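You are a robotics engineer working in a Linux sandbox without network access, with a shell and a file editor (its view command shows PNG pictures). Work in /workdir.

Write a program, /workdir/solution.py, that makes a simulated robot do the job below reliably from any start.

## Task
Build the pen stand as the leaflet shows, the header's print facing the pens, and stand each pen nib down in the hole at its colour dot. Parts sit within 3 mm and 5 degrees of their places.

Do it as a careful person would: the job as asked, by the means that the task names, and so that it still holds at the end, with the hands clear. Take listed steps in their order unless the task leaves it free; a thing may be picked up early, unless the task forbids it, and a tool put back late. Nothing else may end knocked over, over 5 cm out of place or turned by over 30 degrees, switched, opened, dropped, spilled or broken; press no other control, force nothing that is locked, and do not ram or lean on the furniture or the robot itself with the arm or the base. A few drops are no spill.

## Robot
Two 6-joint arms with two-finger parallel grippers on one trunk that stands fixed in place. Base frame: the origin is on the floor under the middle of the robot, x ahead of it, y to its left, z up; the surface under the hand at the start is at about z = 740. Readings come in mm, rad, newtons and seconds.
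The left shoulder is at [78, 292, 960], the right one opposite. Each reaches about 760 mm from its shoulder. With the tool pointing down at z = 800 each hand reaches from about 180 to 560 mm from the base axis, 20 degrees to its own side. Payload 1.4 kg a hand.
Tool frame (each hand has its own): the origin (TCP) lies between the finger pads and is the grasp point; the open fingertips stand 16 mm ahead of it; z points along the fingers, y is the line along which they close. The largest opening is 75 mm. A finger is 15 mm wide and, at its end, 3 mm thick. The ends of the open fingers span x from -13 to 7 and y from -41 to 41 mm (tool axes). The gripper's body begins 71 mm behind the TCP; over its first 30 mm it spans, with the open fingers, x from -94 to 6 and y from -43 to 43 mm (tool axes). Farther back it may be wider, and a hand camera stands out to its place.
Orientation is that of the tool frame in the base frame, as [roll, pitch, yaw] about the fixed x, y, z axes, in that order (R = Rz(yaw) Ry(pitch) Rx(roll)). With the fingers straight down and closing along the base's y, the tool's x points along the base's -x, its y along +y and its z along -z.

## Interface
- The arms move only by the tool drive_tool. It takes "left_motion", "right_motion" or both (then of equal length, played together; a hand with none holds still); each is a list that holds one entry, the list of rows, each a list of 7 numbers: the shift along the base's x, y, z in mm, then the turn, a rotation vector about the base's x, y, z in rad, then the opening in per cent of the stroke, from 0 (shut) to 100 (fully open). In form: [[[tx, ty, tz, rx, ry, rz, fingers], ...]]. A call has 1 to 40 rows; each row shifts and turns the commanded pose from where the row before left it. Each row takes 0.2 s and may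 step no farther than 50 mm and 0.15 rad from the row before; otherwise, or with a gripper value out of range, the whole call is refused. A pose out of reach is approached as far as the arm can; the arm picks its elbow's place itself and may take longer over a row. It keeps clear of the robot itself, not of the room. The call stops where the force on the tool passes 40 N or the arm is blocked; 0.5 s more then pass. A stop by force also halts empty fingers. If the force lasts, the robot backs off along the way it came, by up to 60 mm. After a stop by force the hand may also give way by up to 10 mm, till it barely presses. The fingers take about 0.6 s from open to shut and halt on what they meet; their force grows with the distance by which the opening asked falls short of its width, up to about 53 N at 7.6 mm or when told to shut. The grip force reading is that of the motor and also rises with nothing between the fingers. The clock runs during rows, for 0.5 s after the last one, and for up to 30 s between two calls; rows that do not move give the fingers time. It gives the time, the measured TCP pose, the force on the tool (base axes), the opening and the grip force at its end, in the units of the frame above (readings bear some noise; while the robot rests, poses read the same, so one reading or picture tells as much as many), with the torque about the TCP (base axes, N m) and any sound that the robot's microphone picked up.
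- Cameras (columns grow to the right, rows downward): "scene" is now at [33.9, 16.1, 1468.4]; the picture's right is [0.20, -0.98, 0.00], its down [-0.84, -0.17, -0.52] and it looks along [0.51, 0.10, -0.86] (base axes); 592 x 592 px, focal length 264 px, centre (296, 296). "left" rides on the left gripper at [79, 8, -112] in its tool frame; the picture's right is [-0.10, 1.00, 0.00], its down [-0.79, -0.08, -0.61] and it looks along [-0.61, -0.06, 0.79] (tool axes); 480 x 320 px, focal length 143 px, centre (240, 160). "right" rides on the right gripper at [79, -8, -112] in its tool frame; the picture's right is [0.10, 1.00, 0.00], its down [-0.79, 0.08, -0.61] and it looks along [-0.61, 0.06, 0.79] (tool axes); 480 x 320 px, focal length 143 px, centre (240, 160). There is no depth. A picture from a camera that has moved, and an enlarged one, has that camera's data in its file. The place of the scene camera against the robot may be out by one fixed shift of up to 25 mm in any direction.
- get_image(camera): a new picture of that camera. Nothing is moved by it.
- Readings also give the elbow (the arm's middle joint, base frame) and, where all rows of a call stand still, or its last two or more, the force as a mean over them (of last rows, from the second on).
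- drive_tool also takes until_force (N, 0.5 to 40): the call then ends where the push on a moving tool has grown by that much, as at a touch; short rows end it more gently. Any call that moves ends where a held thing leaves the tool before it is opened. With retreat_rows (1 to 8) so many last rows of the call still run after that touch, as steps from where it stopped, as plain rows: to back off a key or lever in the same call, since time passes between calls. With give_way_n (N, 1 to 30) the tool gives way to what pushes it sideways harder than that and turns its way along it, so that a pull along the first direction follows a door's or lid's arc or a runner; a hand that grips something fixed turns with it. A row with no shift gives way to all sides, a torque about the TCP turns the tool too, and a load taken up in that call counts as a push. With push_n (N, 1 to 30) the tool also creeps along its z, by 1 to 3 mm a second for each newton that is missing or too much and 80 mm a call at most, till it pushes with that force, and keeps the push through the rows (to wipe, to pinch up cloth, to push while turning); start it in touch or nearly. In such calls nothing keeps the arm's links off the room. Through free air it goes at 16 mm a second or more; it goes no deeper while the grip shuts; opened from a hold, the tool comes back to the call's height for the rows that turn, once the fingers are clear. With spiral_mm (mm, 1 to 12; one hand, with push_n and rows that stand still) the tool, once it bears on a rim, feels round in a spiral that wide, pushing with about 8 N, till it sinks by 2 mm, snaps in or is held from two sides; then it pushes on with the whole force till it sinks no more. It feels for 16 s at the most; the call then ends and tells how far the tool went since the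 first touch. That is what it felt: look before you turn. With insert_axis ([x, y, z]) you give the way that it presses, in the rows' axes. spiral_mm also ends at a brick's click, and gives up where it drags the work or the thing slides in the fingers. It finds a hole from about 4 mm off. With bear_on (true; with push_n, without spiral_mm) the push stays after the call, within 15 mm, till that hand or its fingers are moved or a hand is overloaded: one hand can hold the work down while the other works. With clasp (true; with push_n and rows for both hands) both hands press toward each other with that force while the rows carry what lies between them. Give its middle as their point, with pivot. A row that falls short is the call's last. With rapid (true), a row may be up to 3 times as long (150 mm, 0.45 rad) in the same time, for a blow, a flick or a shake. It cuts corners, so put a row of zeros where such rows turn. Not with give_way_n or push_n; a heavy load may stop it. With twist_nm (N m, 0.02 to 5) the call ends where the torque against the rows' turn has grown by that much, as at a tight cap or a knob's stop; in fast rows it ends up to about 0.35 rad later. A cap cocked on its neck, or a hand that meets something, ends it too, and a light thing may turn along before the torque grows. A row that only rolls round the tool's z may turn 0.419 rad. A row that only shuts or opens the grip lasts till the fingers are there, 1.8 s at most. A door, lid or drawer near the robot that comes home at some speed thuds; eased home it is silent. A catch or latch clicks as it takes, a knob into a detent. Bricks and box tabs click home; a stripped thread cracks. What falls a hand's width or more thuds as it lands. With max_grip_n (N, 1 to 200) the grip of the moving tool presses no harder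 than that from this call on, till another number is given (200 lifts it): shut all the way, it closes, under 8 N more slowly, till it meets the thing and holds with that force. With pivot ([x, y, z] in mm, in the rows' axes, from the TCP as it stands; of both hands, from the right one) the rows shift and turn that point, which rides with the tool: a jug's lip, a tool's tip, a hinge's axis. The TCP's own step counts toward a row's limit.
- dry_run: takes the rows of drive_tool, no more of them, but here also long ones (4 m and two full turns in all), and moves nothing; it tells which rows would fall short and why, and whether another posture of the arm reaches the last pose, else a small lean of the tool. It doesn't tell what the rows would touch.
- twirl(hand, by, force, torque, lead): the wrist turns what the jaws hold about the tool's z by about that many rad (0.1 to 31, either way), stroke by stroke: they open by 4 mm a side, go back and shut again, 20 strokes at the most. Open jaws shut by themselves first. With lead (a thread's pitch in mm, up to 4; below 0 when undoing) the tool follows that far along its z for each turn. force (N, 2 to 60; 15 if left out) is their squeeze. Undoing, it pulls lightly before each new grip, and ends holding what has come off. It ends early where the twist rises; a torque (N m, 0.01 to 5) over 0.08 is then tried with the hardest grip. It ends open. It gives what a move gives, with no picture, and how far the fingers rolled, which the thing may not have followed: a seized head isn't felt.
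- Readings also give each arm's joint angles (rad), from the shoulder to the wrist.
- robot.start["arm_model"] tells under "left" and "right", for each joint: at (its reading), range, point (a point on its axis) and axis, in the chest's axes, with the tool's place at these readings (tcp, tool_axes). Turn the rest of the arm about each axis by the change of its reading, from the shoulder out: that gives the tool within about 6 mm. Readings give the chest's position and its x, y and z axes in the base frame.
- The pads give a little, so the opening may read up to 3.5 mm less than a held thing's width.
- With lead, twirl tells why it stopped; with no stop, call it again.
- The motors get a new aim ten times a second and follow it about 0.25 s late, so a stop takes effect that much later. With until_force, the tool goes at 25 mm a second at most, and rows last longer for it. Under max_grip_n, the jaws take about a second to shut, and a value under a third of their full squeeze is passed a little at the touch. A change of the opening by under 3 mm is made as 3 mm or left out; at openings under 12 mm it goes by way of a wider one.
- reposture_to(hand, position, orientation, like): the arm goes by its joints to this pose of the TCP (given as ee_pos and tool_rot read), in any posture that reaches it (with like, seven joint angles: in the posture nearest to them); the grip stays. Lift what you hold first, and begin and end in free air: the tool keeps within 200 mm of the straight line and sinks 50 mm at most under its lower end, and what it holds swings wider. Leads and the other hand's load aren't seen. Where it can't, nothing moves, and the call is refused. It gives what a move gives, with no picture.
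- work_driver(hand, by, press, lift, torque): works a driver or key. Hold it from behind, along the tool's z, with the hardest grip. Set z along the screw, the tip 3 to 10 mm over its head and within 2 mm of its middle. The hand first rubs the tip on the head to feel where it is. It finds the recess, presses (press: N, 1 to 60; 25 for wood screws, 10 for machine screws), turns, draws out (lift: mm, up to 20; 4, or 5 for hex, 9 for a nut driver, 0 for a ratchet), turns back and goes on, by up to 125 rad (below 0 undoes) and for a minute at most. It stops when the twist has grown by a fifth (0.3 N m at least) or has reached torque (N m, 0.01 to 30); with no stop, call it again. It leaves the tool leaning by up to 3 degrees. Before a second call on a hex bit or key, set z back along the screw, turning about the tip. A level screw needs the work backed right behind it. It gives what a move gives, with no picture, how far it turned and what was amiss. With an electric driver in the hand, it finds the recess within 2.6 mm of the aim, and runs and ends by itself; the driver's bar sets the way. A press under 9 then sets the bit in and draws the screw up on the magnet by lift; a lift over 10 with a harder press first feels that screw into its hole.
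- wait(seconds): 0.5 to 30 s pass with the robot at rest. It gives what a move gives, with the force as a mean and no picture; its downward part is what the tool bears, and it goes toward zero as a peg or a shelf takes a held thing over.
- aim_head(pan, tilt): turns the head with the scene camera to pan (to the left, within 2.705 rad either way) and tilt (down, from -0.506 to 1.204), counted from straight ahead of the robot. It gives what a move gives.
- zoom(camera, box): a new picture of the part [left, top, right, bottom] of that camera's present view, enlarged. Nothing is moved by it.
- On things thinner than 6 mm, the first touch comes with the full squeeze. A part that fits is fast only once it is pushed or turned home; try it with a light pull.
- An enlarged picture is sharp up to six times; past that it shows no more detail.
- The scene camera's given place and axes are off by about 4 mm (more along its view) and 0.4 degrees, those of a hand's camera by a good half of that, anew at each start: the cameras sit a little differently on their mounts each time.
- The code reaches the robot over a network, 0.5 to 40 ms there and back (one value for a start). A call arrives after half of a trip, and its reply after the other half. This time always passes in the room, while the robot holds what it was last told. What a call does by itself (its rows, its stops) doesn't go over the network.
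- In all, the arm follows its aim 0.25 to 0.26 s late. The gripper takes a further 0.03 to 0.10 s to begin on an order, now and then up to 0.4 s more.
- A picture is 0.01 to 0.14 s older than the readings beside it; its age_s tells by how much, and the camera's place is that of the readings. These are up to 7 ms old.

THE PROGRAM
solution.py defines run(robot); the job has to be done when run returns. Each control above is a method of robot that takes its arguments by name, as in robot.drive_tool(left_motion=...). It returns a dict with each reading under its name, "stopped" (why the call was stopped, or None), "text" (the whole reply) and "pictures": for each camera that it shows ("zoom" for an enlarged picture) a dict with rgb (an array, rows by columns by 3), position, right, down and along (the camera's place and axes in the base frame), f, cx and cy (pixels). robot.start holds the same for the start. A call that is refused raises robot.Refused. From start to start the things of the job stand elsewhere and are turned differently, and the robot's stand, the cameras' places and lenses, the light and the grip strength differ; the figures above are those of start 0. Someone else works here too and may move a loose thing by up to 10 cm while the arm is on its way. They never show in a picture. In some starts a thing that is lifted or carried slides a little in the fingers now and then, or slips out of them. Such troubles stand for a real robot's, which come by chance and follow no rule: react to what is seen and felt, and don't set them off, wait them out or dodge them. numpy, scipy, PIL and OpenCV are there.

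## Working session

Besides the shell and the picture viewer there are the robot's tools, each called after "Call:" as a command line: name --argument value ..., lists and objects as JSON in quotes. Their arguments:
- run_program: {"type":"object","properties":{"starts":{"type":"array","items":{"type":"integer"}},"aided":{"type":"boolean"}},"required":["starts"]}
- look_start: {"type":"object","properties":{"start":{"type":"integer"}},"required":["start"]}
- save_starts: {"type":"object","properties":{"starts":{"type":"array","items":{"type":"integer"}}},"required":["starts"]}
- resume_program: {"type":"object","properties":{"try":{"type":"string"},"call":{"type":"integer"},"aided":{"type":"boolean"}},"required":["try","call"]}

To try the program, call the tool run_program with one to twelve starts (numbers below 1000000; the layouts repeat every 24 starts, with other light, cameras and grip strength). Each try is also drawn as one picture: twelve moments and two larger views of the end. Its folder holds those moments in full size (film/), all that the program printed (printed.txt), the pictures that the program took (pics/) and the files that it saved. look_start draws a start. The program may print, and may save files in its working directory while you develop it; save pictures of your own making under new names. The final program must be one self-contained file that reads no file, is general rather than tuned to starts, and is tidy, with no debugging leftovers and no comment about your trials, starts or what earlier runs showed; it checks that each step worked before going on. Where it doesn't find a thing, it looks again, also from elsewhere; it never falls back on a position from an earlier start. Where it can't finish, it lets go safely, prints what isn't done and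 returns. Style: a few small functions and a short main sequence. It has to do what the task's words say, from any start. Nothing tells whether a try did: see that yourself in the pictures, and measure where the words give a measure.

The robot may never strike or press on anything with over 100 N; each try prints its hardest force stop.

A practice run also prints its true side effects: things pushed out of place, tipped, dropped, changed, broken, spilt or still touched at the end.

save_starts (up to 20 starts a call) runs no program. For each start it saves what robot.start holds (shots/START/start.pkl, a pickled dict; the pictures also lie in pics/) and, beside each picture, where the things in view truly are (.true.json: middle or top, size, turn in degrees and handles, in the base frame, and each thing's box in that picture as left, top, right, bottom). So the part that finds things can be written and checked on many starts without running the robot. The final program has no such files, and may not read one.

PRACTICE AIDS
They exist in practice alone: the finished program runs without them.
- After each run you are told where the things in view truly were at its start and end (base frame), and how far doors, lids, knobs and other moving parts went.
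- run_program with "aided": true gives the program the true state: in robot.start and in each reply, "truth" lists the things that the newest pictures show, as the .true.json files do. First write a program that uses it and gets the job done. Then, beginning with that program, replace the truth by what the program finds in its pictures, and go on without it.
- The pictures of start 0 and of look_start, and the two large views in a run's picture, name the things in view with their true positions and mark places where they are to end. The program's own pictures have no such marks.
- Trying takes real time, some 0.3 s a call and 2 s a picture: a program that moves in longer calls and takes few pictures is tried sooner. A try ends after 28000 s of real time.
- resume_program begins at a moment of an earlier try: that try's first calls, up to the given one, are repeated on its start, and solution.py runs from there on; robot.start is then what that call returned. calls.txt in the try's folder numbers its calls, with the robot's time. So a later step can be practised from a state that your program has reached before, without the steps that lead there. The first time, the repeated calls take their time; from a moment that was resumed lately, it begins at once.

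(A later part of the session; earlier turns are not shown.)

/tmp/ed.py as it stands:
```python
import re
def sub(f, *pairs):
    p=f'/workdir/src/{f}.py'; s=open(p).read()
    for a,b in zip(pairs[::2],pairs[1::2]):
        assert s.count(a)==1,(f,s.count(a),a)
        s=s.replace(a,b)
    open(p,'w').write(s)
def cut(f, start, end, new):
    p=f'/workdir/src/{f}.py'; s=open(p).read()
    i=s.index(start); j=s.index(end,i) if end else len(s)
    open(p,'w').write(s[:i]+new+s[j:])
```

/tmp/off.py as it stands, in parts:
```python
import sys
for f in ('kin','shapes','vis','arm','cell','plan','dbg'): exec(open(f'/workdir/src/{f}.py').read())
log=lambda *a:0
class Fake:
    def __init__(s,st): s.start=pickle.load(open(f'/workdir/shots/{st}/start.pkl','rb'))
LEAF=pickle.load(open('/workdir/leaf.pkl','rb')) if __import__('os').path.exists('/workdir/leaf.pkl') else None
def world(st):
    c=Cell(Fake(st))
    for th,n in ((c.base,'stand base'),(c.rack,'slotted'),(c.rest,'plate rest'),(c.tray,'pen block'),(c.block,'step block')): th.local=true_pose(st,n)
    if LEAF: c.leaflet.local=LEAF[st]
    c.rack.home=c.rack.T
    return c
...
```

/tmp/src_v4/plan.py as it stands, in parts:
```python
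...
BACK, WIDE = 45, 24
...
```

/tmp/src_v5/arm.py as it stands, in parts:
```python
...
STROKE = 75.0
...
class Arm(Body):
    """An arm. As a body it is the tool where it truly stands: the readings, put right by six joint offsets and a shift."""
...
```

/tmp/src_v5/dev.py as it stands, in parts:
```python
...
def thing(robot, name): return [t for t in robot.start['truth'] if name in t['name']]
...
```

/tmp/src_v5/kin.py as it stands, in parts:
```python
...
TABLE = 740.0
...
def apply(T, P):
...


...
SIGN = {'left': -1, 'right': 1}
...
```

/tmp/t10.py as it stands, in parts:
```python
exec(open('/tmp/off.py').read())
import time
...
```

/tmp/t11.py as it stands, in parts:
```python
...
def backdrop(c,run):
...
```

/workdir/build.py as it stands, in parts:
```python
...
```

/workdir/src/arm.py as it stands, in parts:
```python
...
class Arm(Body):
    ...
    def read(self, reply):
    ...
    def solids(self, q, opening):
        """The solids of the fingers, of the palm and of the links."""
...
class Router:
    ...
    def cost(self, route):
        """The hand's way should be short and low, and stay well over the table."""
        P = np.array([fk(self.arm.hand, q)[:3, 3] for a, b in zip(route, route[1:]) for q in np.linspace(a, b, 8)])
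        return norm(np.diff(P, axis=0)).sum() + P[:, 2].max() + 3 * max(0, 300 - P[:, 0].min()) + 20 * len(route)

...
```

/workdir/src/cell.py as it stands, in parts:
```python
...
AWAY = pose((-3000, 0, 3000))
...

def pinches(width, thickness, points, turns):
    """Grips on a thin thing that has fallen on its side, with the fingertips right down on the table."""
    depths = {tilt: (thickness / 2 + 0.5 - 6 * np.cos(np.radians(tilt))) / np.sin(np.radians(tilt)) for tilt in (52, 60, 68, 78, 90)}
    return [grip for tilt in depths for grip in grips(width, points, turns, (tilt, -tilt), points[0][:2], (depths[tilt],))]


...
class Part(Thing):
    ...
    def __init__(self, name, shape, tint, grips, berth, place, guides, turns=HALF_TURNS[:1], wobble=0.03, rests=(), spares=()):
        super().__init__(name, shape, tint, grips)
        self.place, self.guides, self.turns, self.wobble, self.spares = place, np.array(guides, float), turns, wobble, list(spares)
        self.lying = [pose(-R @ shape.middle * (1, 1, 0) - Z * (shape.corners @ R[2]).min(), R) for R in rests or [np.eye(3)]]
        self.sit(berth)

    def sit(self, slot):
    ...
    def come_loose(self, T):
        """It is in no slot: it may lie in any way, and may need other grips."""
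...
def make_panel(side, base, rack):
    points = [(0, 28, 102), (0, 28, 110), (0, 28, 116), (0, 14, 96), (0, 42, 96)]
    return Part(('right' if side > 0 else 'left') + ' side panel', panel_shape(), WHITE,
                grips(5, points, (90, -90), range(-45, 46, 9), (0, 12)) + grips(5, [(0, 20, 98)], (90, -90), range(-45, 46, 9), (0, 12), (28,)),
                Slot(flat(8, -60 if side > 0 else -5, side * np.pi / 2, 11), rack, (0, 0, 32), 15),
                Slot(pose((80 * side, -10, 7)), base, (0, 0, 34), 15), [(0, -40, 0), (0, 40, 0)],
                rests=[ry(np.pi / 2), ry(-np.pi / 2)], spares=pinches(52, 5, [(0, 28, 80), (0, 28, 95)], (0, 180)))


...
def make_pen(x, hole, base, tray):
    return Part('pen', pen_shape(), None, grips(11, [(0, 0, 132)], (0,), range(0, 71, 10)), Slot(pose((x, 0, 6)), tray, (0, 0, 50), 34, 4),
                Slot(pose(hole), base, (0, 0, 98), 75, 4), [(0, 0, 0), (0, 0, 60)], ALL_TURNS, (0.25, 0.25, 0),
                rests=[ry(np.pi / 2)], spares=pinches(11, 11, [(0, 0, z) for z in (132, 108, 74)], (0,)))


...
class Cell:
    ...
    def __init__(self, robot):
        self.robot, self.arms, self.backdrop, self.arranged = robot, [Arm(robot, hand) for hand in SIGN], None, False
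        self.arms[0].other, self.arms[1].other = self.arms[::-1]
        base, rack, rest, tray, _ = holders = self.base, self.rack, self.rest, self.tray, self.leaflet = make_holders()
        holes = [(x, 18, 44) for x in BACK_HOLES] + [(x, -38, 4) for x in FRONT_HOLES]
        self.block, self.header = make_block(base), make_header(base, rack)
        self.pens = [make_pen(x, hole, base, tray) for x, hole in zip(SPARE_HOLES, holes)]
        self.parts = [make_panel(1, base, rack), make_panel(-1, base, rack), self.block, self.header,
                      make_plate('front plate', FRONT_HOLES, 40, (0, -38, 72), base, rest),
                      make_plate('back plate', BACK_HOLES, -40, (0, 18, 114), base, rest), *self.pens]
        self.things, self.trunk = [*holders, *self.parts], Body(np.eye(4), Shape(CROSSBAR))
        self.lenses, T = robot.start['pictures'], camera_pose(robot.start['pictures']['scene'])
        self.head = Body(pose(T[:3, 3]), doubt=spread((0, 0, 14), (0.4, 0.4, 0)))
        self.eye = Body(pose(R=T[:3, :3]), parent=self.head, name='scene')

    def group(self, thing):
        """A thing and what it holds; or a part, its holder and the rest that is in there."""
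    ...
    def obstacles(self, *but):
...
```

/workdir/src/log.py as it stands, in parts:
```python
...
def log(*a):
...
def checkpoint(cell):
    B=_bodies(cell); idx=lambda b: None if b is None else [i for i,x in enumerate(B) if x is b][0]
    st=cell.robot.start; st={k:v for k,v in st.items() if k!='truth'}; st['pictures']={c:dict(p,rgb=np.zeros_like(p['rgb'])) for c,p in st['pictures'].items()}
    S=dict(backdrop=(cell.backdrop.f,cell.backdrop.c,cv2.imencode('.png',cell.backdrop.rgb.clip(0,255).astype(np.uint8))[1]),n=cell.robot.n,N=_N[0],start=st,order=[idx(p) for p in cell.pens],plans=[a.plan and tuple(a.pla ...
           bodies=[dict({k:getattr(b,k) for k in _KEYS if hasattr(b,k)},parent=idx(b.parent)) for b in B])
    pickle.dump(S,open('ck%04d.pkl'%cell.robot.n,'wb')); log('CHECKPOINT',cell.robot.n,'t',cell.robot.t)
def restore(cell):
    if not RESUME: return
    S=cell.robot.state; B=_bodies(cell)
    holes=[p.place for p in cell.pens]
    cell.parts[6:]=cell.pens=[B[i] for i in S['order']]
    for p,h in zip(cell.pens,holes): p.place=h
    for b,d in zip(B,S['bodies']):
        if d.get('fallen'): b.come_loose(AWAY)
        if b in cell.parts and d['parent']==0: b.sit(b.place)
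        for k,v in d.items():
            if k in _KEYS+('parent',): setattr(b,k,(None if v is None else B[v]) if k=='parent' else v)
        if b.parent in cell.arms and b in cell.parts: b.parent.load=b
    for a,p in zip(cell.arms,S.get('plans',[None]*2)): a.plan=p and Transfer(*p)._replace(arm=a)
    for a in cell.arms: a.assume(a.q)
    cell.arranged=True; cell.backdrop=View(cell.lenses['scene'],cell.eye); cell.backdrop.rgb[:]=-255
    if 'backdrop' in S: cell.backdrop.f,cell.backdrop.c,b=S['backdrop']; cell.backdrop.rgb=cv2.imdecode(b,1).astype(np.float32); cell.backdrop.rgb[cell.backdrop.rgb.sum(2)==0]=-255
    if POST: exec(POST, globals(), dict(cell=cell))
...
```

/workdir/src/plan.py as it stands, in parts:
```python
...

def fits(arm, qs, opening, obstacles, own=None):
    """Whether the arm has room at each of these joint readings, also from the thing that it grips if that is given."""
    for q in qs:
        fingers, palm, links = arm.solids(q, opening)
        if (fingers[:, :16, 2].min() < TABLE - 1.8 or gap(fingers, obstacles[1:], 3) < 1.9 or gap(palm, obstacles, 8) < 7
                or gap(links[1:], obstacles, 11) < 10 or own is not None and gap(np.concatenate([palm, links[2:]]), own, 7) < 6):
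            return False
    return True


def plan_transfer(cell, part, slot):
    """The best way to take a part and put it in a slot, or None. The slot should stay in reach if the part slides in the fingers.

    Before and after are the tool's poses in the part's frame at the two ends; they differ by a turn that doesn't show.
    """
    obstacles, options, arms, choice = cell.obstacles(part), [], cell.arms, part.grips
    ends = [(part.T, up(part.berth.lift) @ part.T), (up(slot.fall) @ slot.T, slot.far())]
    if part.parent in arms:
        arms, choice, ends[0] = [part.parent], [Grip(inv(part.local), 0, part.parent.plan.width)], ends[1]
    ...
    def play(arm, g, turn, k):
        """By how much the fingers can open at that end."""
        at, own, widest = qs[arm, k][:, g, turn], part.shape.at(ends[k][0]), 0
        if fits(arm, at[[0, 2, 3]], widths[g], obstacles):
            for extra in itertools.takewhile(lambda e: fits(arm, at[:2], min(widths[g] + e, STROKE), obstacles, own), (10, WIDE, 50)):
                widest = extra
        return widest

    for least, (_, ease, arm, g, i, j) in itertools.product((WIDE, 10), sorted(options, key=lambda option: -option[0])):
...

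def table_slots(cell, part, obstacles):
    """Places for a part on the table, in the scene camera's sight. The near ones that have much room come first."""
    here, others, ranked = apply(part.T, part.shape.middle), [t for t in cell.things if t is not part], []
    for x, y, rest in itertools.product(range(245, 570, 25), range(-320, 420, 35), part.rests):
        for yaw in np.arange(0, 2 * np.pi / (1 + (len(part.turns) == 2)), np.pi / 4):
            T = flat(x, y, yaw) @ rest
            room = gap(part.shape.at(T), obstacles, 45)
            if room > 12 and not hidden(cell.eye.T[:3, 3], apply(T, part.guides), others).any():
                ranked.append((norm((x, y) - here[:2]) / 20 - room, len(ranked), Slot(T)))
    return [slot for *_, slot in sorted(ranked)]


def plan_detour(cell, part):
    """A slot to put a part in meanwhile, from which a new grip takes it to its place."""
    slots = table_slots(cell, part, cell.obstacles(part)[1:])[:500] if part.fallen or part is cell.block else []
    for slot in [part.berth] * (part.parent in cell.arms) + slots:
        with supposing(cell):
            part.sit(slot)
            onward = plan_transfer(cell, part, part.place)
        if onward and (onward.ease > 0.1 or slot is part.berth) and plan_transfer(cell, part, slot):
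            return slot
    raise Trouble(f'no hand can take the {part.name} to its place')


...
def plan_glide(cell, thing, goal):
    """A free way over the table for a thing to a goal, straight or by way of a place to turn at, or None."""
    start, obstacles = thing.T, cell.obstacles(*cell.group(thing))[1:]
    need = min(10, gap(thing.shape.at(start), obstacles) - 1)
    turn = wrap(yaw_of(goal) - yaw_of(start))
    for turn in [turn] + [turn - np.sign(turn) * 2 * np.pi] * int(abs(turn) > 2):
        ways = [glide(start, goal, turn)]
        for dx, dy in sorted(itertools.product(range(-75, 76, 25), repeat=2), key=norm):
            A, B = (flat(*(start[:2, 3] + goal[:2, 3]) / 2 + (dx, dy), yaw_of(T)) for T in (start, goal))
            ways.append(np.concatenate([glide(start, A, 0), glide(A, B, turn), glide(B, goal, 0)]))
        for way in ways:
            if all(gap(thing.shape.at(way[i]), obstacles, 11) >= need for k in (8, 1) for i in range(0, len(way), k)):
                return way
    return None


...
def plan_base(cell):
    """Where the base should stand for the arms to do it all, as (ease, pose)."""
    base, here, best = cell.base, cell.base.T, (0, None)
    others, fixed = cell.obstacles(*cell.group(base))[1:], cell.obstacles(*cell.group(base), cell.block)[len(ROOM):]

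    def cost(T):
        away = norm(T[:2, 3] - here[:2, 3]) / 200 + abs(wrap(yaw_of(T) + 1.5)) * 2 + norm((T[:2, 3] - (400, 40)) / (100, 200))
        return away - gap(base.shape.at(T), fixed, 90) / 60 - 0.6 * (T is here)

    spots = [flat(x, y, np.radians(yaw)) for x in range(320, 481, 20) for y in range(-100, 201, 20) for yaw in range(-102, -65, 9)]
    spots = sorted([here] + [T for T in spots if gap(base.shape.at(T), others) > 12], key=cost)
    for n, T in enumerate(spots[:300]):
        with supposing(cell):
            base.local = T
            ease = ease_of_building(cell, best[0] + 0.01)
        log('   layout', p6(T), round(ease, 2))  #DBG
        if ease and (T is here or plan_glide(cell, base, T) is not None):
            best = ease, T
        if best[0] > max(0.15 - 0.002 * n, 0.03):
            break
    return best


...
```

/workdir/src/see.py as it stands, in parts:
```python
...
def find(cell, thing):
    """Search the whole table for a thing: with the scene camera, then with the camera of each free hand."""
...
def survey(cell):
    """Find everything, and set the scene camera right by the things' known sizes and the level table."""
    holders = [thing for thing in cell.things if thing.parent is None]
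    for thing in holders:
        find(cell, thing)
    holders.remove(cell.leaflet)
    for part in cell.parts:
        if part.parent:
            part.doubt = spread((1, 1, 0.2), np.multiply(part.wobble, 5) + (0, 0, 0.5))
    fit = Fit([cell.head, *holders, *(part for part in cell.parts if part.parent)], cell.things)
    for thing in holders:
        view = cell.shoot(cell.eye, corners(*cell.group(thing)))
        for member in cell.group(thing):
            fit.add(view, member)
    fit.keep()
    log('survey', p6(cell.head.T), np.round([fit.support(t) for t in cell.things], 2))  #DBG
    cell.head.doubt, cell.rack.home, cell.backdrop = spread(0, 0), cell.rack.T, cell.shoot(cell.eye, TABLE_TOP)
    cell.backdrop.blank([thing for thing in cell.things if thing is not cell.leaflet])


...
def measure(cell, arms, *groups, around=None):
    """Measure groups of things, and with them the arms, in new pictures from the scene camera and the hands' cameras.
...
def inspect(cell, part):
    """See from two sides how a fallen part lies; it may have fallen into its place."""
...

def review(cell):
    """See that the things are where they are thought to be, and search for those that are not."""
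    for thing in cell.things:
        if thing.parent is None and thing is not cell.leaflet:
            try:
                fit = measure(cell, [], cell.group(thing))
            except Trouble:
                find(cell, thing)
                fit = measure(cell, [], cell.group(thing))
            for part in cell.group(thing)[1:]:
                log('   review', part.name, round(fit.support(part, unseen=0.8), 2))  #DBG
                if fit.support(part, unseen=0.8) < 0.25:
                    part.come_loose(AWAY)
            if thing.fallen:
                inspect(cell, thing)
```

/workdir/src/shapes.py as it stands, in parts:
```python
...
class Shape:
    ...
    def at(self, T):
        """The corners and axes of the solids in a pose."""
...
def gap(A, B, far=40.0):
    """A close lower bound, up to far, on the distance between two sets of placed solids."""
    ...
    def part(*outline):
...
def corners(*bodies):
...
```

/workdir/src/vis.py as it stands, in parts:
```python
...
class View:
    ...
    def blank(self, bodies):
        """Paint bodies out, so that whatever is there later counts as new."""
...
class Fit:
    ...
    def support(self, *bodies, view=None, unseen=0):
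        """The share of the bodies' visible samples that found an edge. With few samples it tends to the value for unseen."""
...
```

View /tmp/a.jpg

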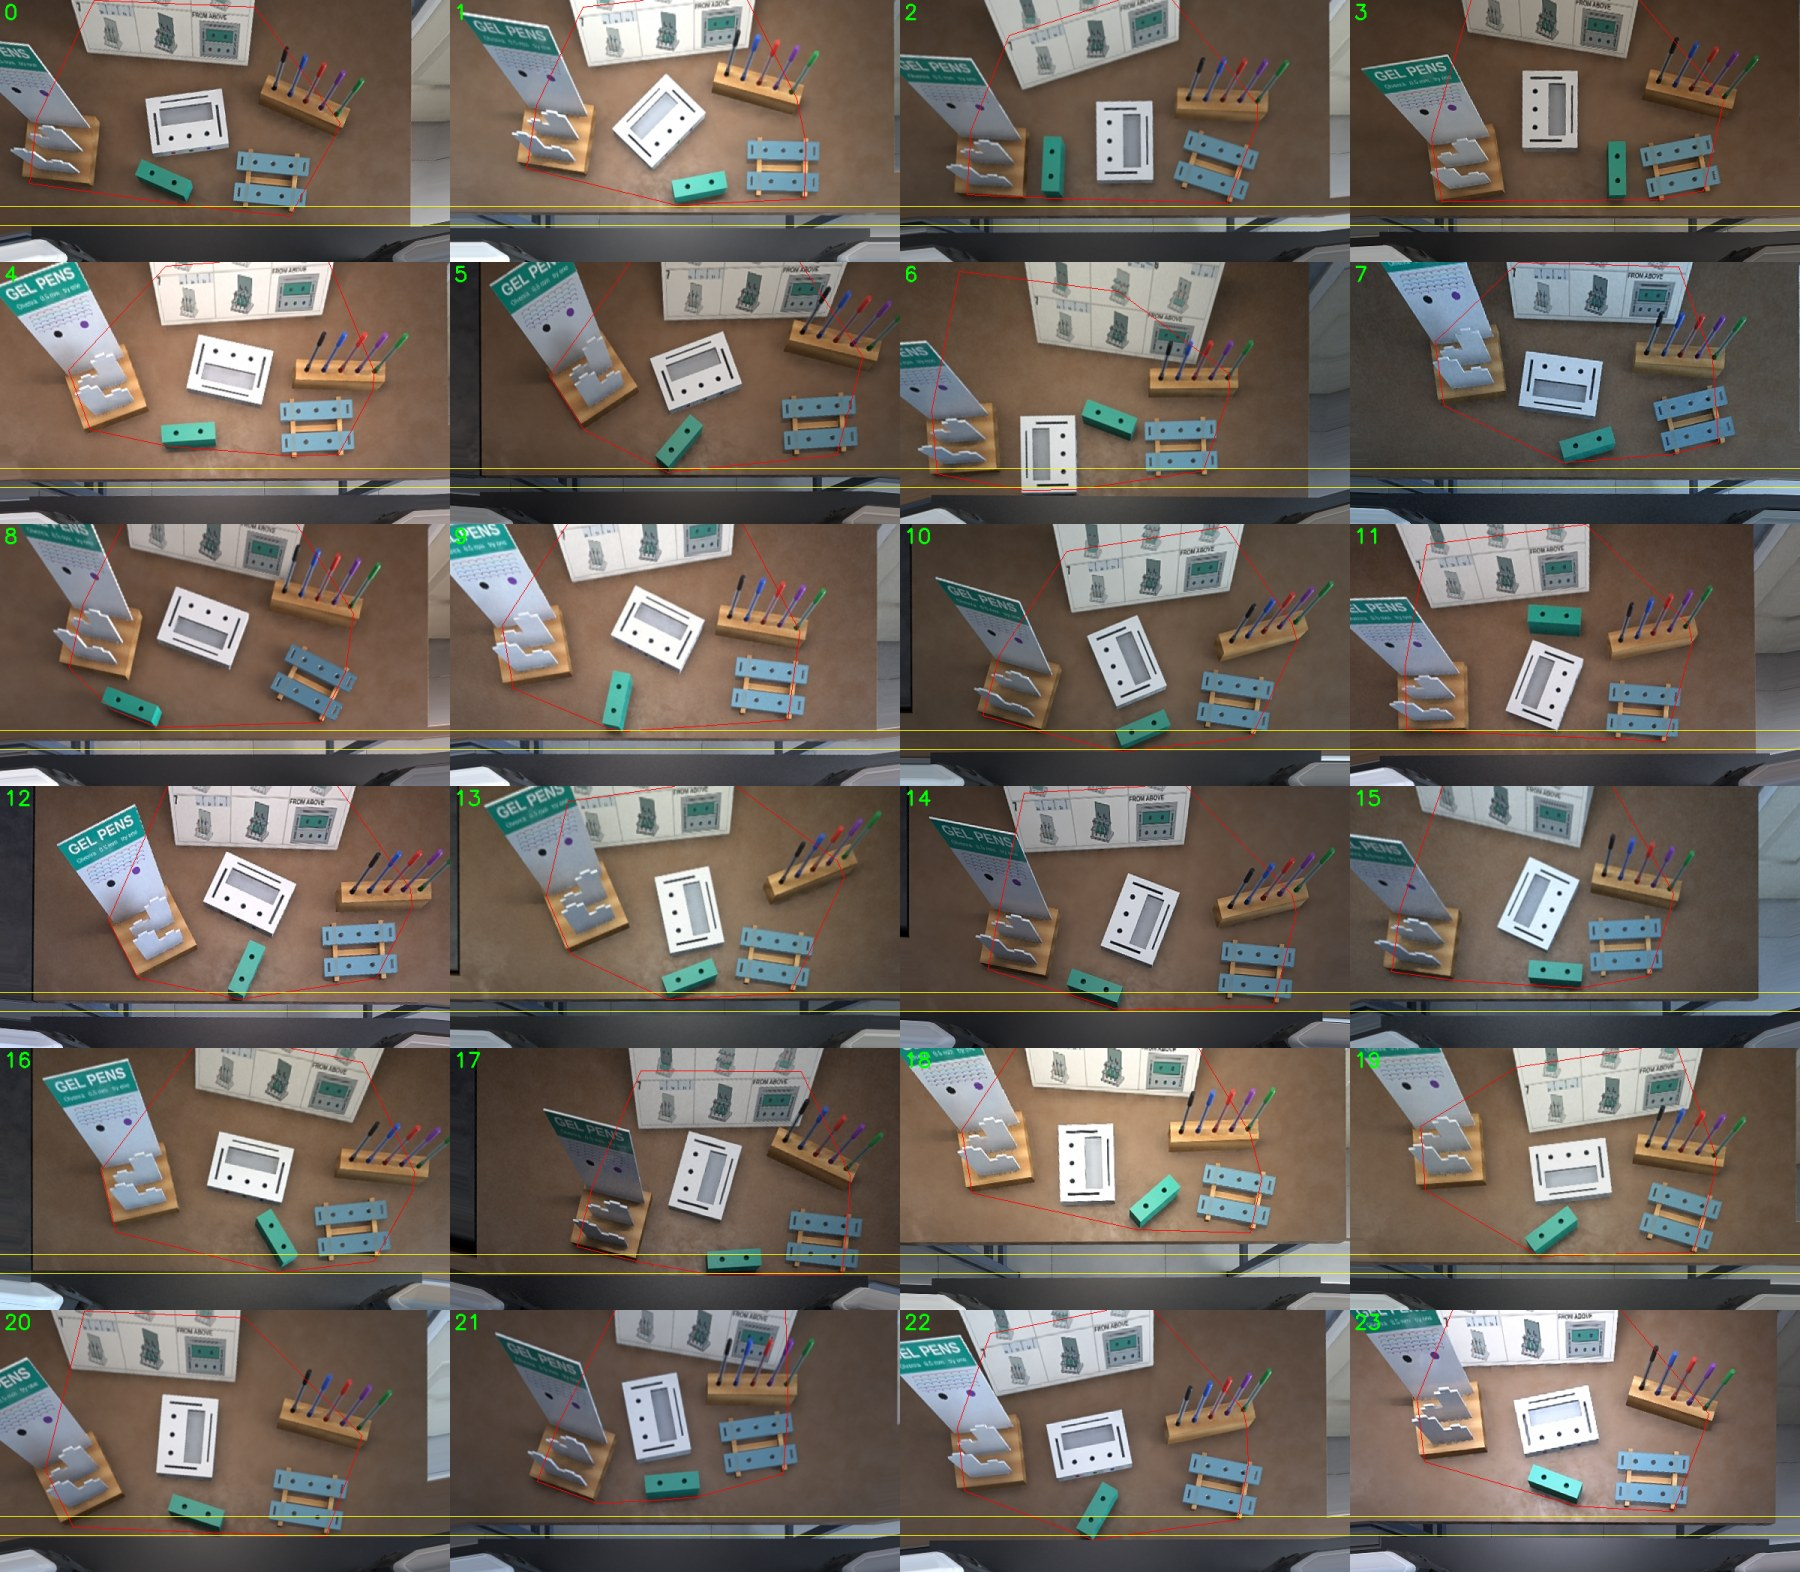

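```bash
cd /workdir; cat > /tmp/e3.py <<'E'
exec(open('/tmp/ed.py').read())
sub('see','''    cell.backdrop.blank(''','''    cell.front = corners(*cell.things)[:, 0].min() - 15
    cell.backdrop.blank(''')
sub('plan','''            room = gap(part.shape.at(T), obstacles, 45)
            if room > 12 and not''','''            room = gap(part.shape.at(T), obstacles, 45)
            if room > 12 and overhang(cell, part, T) < 0 and not''',
'''def table_slots(cell, part, obstacles):''','''def overhang(cell, thing, T):
    """How far a thing in a pose stands out over the table's front edge, at the worst."""
    return cell.front - apply(T, thing.shape.corners)[..., 0].min()


def table_slots(cell, part, obstacles):''',
'''if gap(base.shape.at(T), others) > 12]''','''if gap(base.shape.at(T), others) > 12 and overhang(cell, base, T) < 20]''',
'''            if all(gap(thing.shape.at(way[i]), obstacles, 11) >= need for k in (8, 1) for i in range(0, len(way), k)):
''','''            if all(gap(thing.shape.at(T), obstacles, 11) >= need and overhang(cell, thing, T) < 45 for T in [*way[::8], *way]):
''')
sub('arm','3 * max(0, 300 - P[:, 0].min())','3 * max(0, 350 - P[:, 0].min())')
sub('cell','''        self.robot, self.arms, self.backdrop, self.arranged = robot, [Arm(robot, hand) for hand in SIGN], None, False
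''','''        self.robot, self.arms = robot, [Arm(robot, hand) for hand in SIGN]
        self.backdrop, self.front, self.arranged = None, None, False
''')
sub('log',"cell.arranged=True;","cell.front=S.get('front',220); cell.arranged=True;","S=dict(backdrop=","S=dict(front=cell.front,backdrop=")
E
python3 /tmp/e3.py; sed -i 's/    c.rack.home=c.rack.T/    c.rack.home=c.rack.T; c.front=corners(*c.things)[:,0].min()-15/' /tmp/off.py
(python3 /tmp/t10.py $(seq 0 11) > /tmp/o1.txt 2>&1 & python3 /tmp/t10.py $(seq 12 23) > /tmp/o2.txt 2>&1; wait; cat /tmp/o1.txt /tmp/o2.txt)
```

```text
 0  452  101  -83   25/ 28 12/ 30 25/ 34 20/ 21 25/ 33 10/  8 25/  0 25/ 52 25/ 12 25/ 52 25/ 31 22s
 1  400   20  -84   25/  8 25/ 14 25/ 39 25/ 24 25/ 21 21/ 17 25/ 55 25/ 30 25/  8 25/ 24 25/ 32 2s
 2  440   40  -84   25/ 26 25/ 26 25/ 28 25/ 25 25/ 60 17/ 14 25/  4 25/ 50 25/ 22 25/ 44 25/ 18 1s
 3  420   40  -84   18/  6 25/ 15 25/ 36 16/ 14 25/ 17 18/ 15 25/ 29 25/ 57 25/ 37 25/ 10 25/ 24 1s
 4  380   40  -84 W 16/ 13 25/ 17 25/ 46 14/ 11 25/ 25 22/ 20 25/ 55 25/ 30 25/ 46 25/ 24 25/ 32 7s
 5  320  -60  -84 W 14/ 11 25/ 37 25/ 43 24/ 27 25/ 54 25/ 22 25/ 46 25/ 48 25/ 41 25/ 44 25/ 45 3s
 6  380  140  -75 W 25/ 23 25/ 33 25/ 56 22/ 30 25/ 79 11/  8 25/ 71 25/  9 25/ 37 25/ 13 25/ 41 20s
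 7  420   20  -84   13/ 27 24/ 32 25/ 12 24/ 54 20/ 13 23/ 19 25/ 44 25/ 23 25/ 44 25/ 18 25/ 28 2s
 8  400   40  -84   25/ 30 25/ 17 25/ 42 16/ 14 25/ 25 24/ 22 25/ 45 25/ 24 25/ 43 25/ 18 25/ 29 3s
 9  480   80  -84   25/ 18 25/ 17 10/  5 17/ 26 25/ -5 15/ 12 25/ 93 25/ 45 25/  5 25/ 47 25/ 23 9s
10  420    0  -84   25/ 39 25/ 26 25/ 27 25/ 37 25/ 23 25/ 21 25/ 55 25/ 28 25/ 10 25/ 24 25/ 31 1s
11  400   60  -84   25/ 11 25/ 19 25/ 61 25/ 34 25/ 14  9/  6 25/ 29 25/ 57 25/ 35 25/  9 25/ 24 9s
12  460  -80  -84   25/ 81 25/ 20 16/ 12 25/ 35 25/ 29 25/ 35 25/ 20 25/ 30 25/ 22 25/ 29 25/ 33 2s
13  400  -20  -75   13/ 11 25/ 29 25/ 29 24/ 47 25/ 33 25/ 37 25/ 28 25/ 35 25/ 27 25/ 33 25/ 62 2s
14  420  -40  -84   25/ 69 25/ 20 25/ 30 25/ 33 25/ 36 25/ 27 25/ 25 25/ 35 25/ 24 25/ 32 25/ 13 1s
15  480  100  -84   25/ 36 19/ 17 25/ 22 21/ 21 25/ 24 11/  9 25/ 63 25/ 31 25/ 51 25/ 32 25/ 60 21s
16  420  -40  -84   25/ 73 25/ 23 25/ 45 25/ 51 25/ 36 25/ 27 25/ 25 25/ 35 25/ 24 25/ 32 25/ 13 1s
17  420 -100  -84   25/ 91 25/ 25 25/ 38 25/ 29 25/ 42 25/ 41 25/ 37 25/ 41 24/ 11 25/ 15 25/ 18 1s
18  440  120  -84   25/ 13 24/ 11 25/ 39 18/ 11 25/ 25  5/  4 25/ 58 25/ 48 25/ 60 25/ 45 25/ 25 11s
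19  460   40  -84   24/ 42 24/ 20 25/ 18 11/ 16 25/ 53 21/ 18 25/ 52 25/ 34 25/ 60 25/ 38 25/  8 13s
20  420   60  -84   16/ 29 25/ 17 25/ 39 21/ 19 25/ 50 13/ 10 25/  5 25/ 53 25/ 18 25/ 44 25/ 18 4s
21  440    0  -84   25/ 20 25/ 18 25/ 15 25/ 26 21/ 16 25/ 22 25/ 43 25/ 20 25/ 44 25/ 18 25/ 27 2s
22  420   60  -84   25/ 29 25/ 14 25/ 15 21/ 19 25/ 50 11/  8 25/  5 25/ 53 25/ 18 25/ 44 25/ 18 4s
23  460   60  -84   25/ 24 25/ 24 25/ 24 15/ 20 25/ 46 17/ 14 25/ 38 25/ 18 25/ 46 25/ 24 25/ 44 10s
```

```bash
cd /workdir; cat > /tmp/e4.py <<'E'
exec(open('/tmp/ed.py').read())
cut('see','def review(cell):',None,'''def confirm(cell, thing):
    """See that a thing is where it is thought to be, and that its parts are still in it."""
    if thing.fallen:
        return inspect(cell, thing)
    fit = measure(cell, [], cell.group(thing))
    for part in cell.group(thing)[1:]:
        log('   review', part.name, round(fit.support(part, unseen=0.8), 2))  #DBG
        if fit.support(part, unseen=0.8) < 0.25:
            part.come_loose(AWAY)


def review(cell):
    """Look at all that stands or lies loose, and search for what is not where it was."""
    for thing in (thing for thing in cell.things if thing.parent is None and thing is not cell.leaflet):
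        if thing.local is not AWAY:
            with contextlib.suppress(Trouble):
                confirm(cell, thing)
                continue
        find(cell, thing)
        confirm(cell, thing)
''')
cut('plan','def fits(','def plan_transfer','''def fits(arm, qs, opening, obstacles, own=None, snug=False):
    """Whether the arm has room at each of these joint readings, also from the thing that it grips if that is given.

    Snug fingers may brush what is beside them.
    """
    floor, least = (TABLE - 3.5, -1.5) if snug else (TABLE - 1.8, 1.9)
    for q in qs:
        fingers, palm, links = arm.solids(q, opening)
        if (fingers[:, :16, 2].min() < floor or gap(fingers, obstacles[1:], 3) < least or gap(palm, obstacles, 8) < 7
                or gap(links[1:], obstacles, 11) < 10 or own is not None and gap(np.concatenate([palm, links[2:]]), own, 7) < 6):
            return False
    return True


''')
sub('plan','''        at, own, widest = qs[arm, k][:, g, turn], part.shape.at(ends[k][0]), 0
        if fits(arm, at[[0, 2, 3]], widths[g], obstacles):
            for extra in itertools.takewhile(lambda e: fits(arm, at[:2], min(widths[g] + e, STROKE), obstacles, own), (10, WIDE, 50)):
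                widest = extra
        return widest
''','''        at, own, snug = qs[arm, k][:, g, turn], part.shape.at(ends[k][0]), k == 0 and part.fallen and not part.parent
        extras = (10, WIDE, 50) if fits(arm, at[[0, 2, 3]], widths[g], obstacles, None, snug) else ()
        return max([0, *itertools.takewhile(lambda e: fits(arm, at[:2], min(widths[g] + e, STROKE), obstacles, own, snug), extras)])
''',
'''    slots = table_slots(cell, part, cell.obstacles(part)[1:])[:500] if part.fallen or part is cell.block else []
    for slot in [part.berth] * (part.parent in cell.arms) + slots:
''','''    known = [part.berth] * (part.parent in cell.arms) + [part.origin] * (part.fallen and part is not cell.block)
    spare = table_slots(cell, part, cell.obstacles(part)[1:])[:500] if part.fallen or part is cell.block else []
    for slot in known + spare:
''','slot is part.berth) and','slot in known) and')
sub('cell','''        self.sit(berth)
''','''        self.origin = berth
        self.sit(berth)
''','pinches(11, 11,','pinches(11, 8,','''def pinches(width, thickness, points, turns):
    """Grips on a thin thing that has fallen on its side, with the fingertips right down on the table."""
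    depths = {tilt: (thickness / 2 + 0.5 - 6''','''def pinches(width, reach, points, turns):
    """Grips on a thin thing that has fallen on its side. The fingertips reach below the points, down to the table."""
    depths = {tilt: (reach - 6''','pinches(11, 8,','pinches(11, 4.8,','pinches(52, 5,','pinches(52, 3,')
E
python3 /tmp/e4.py; python3 build.py
```

```text
1880 lines
```

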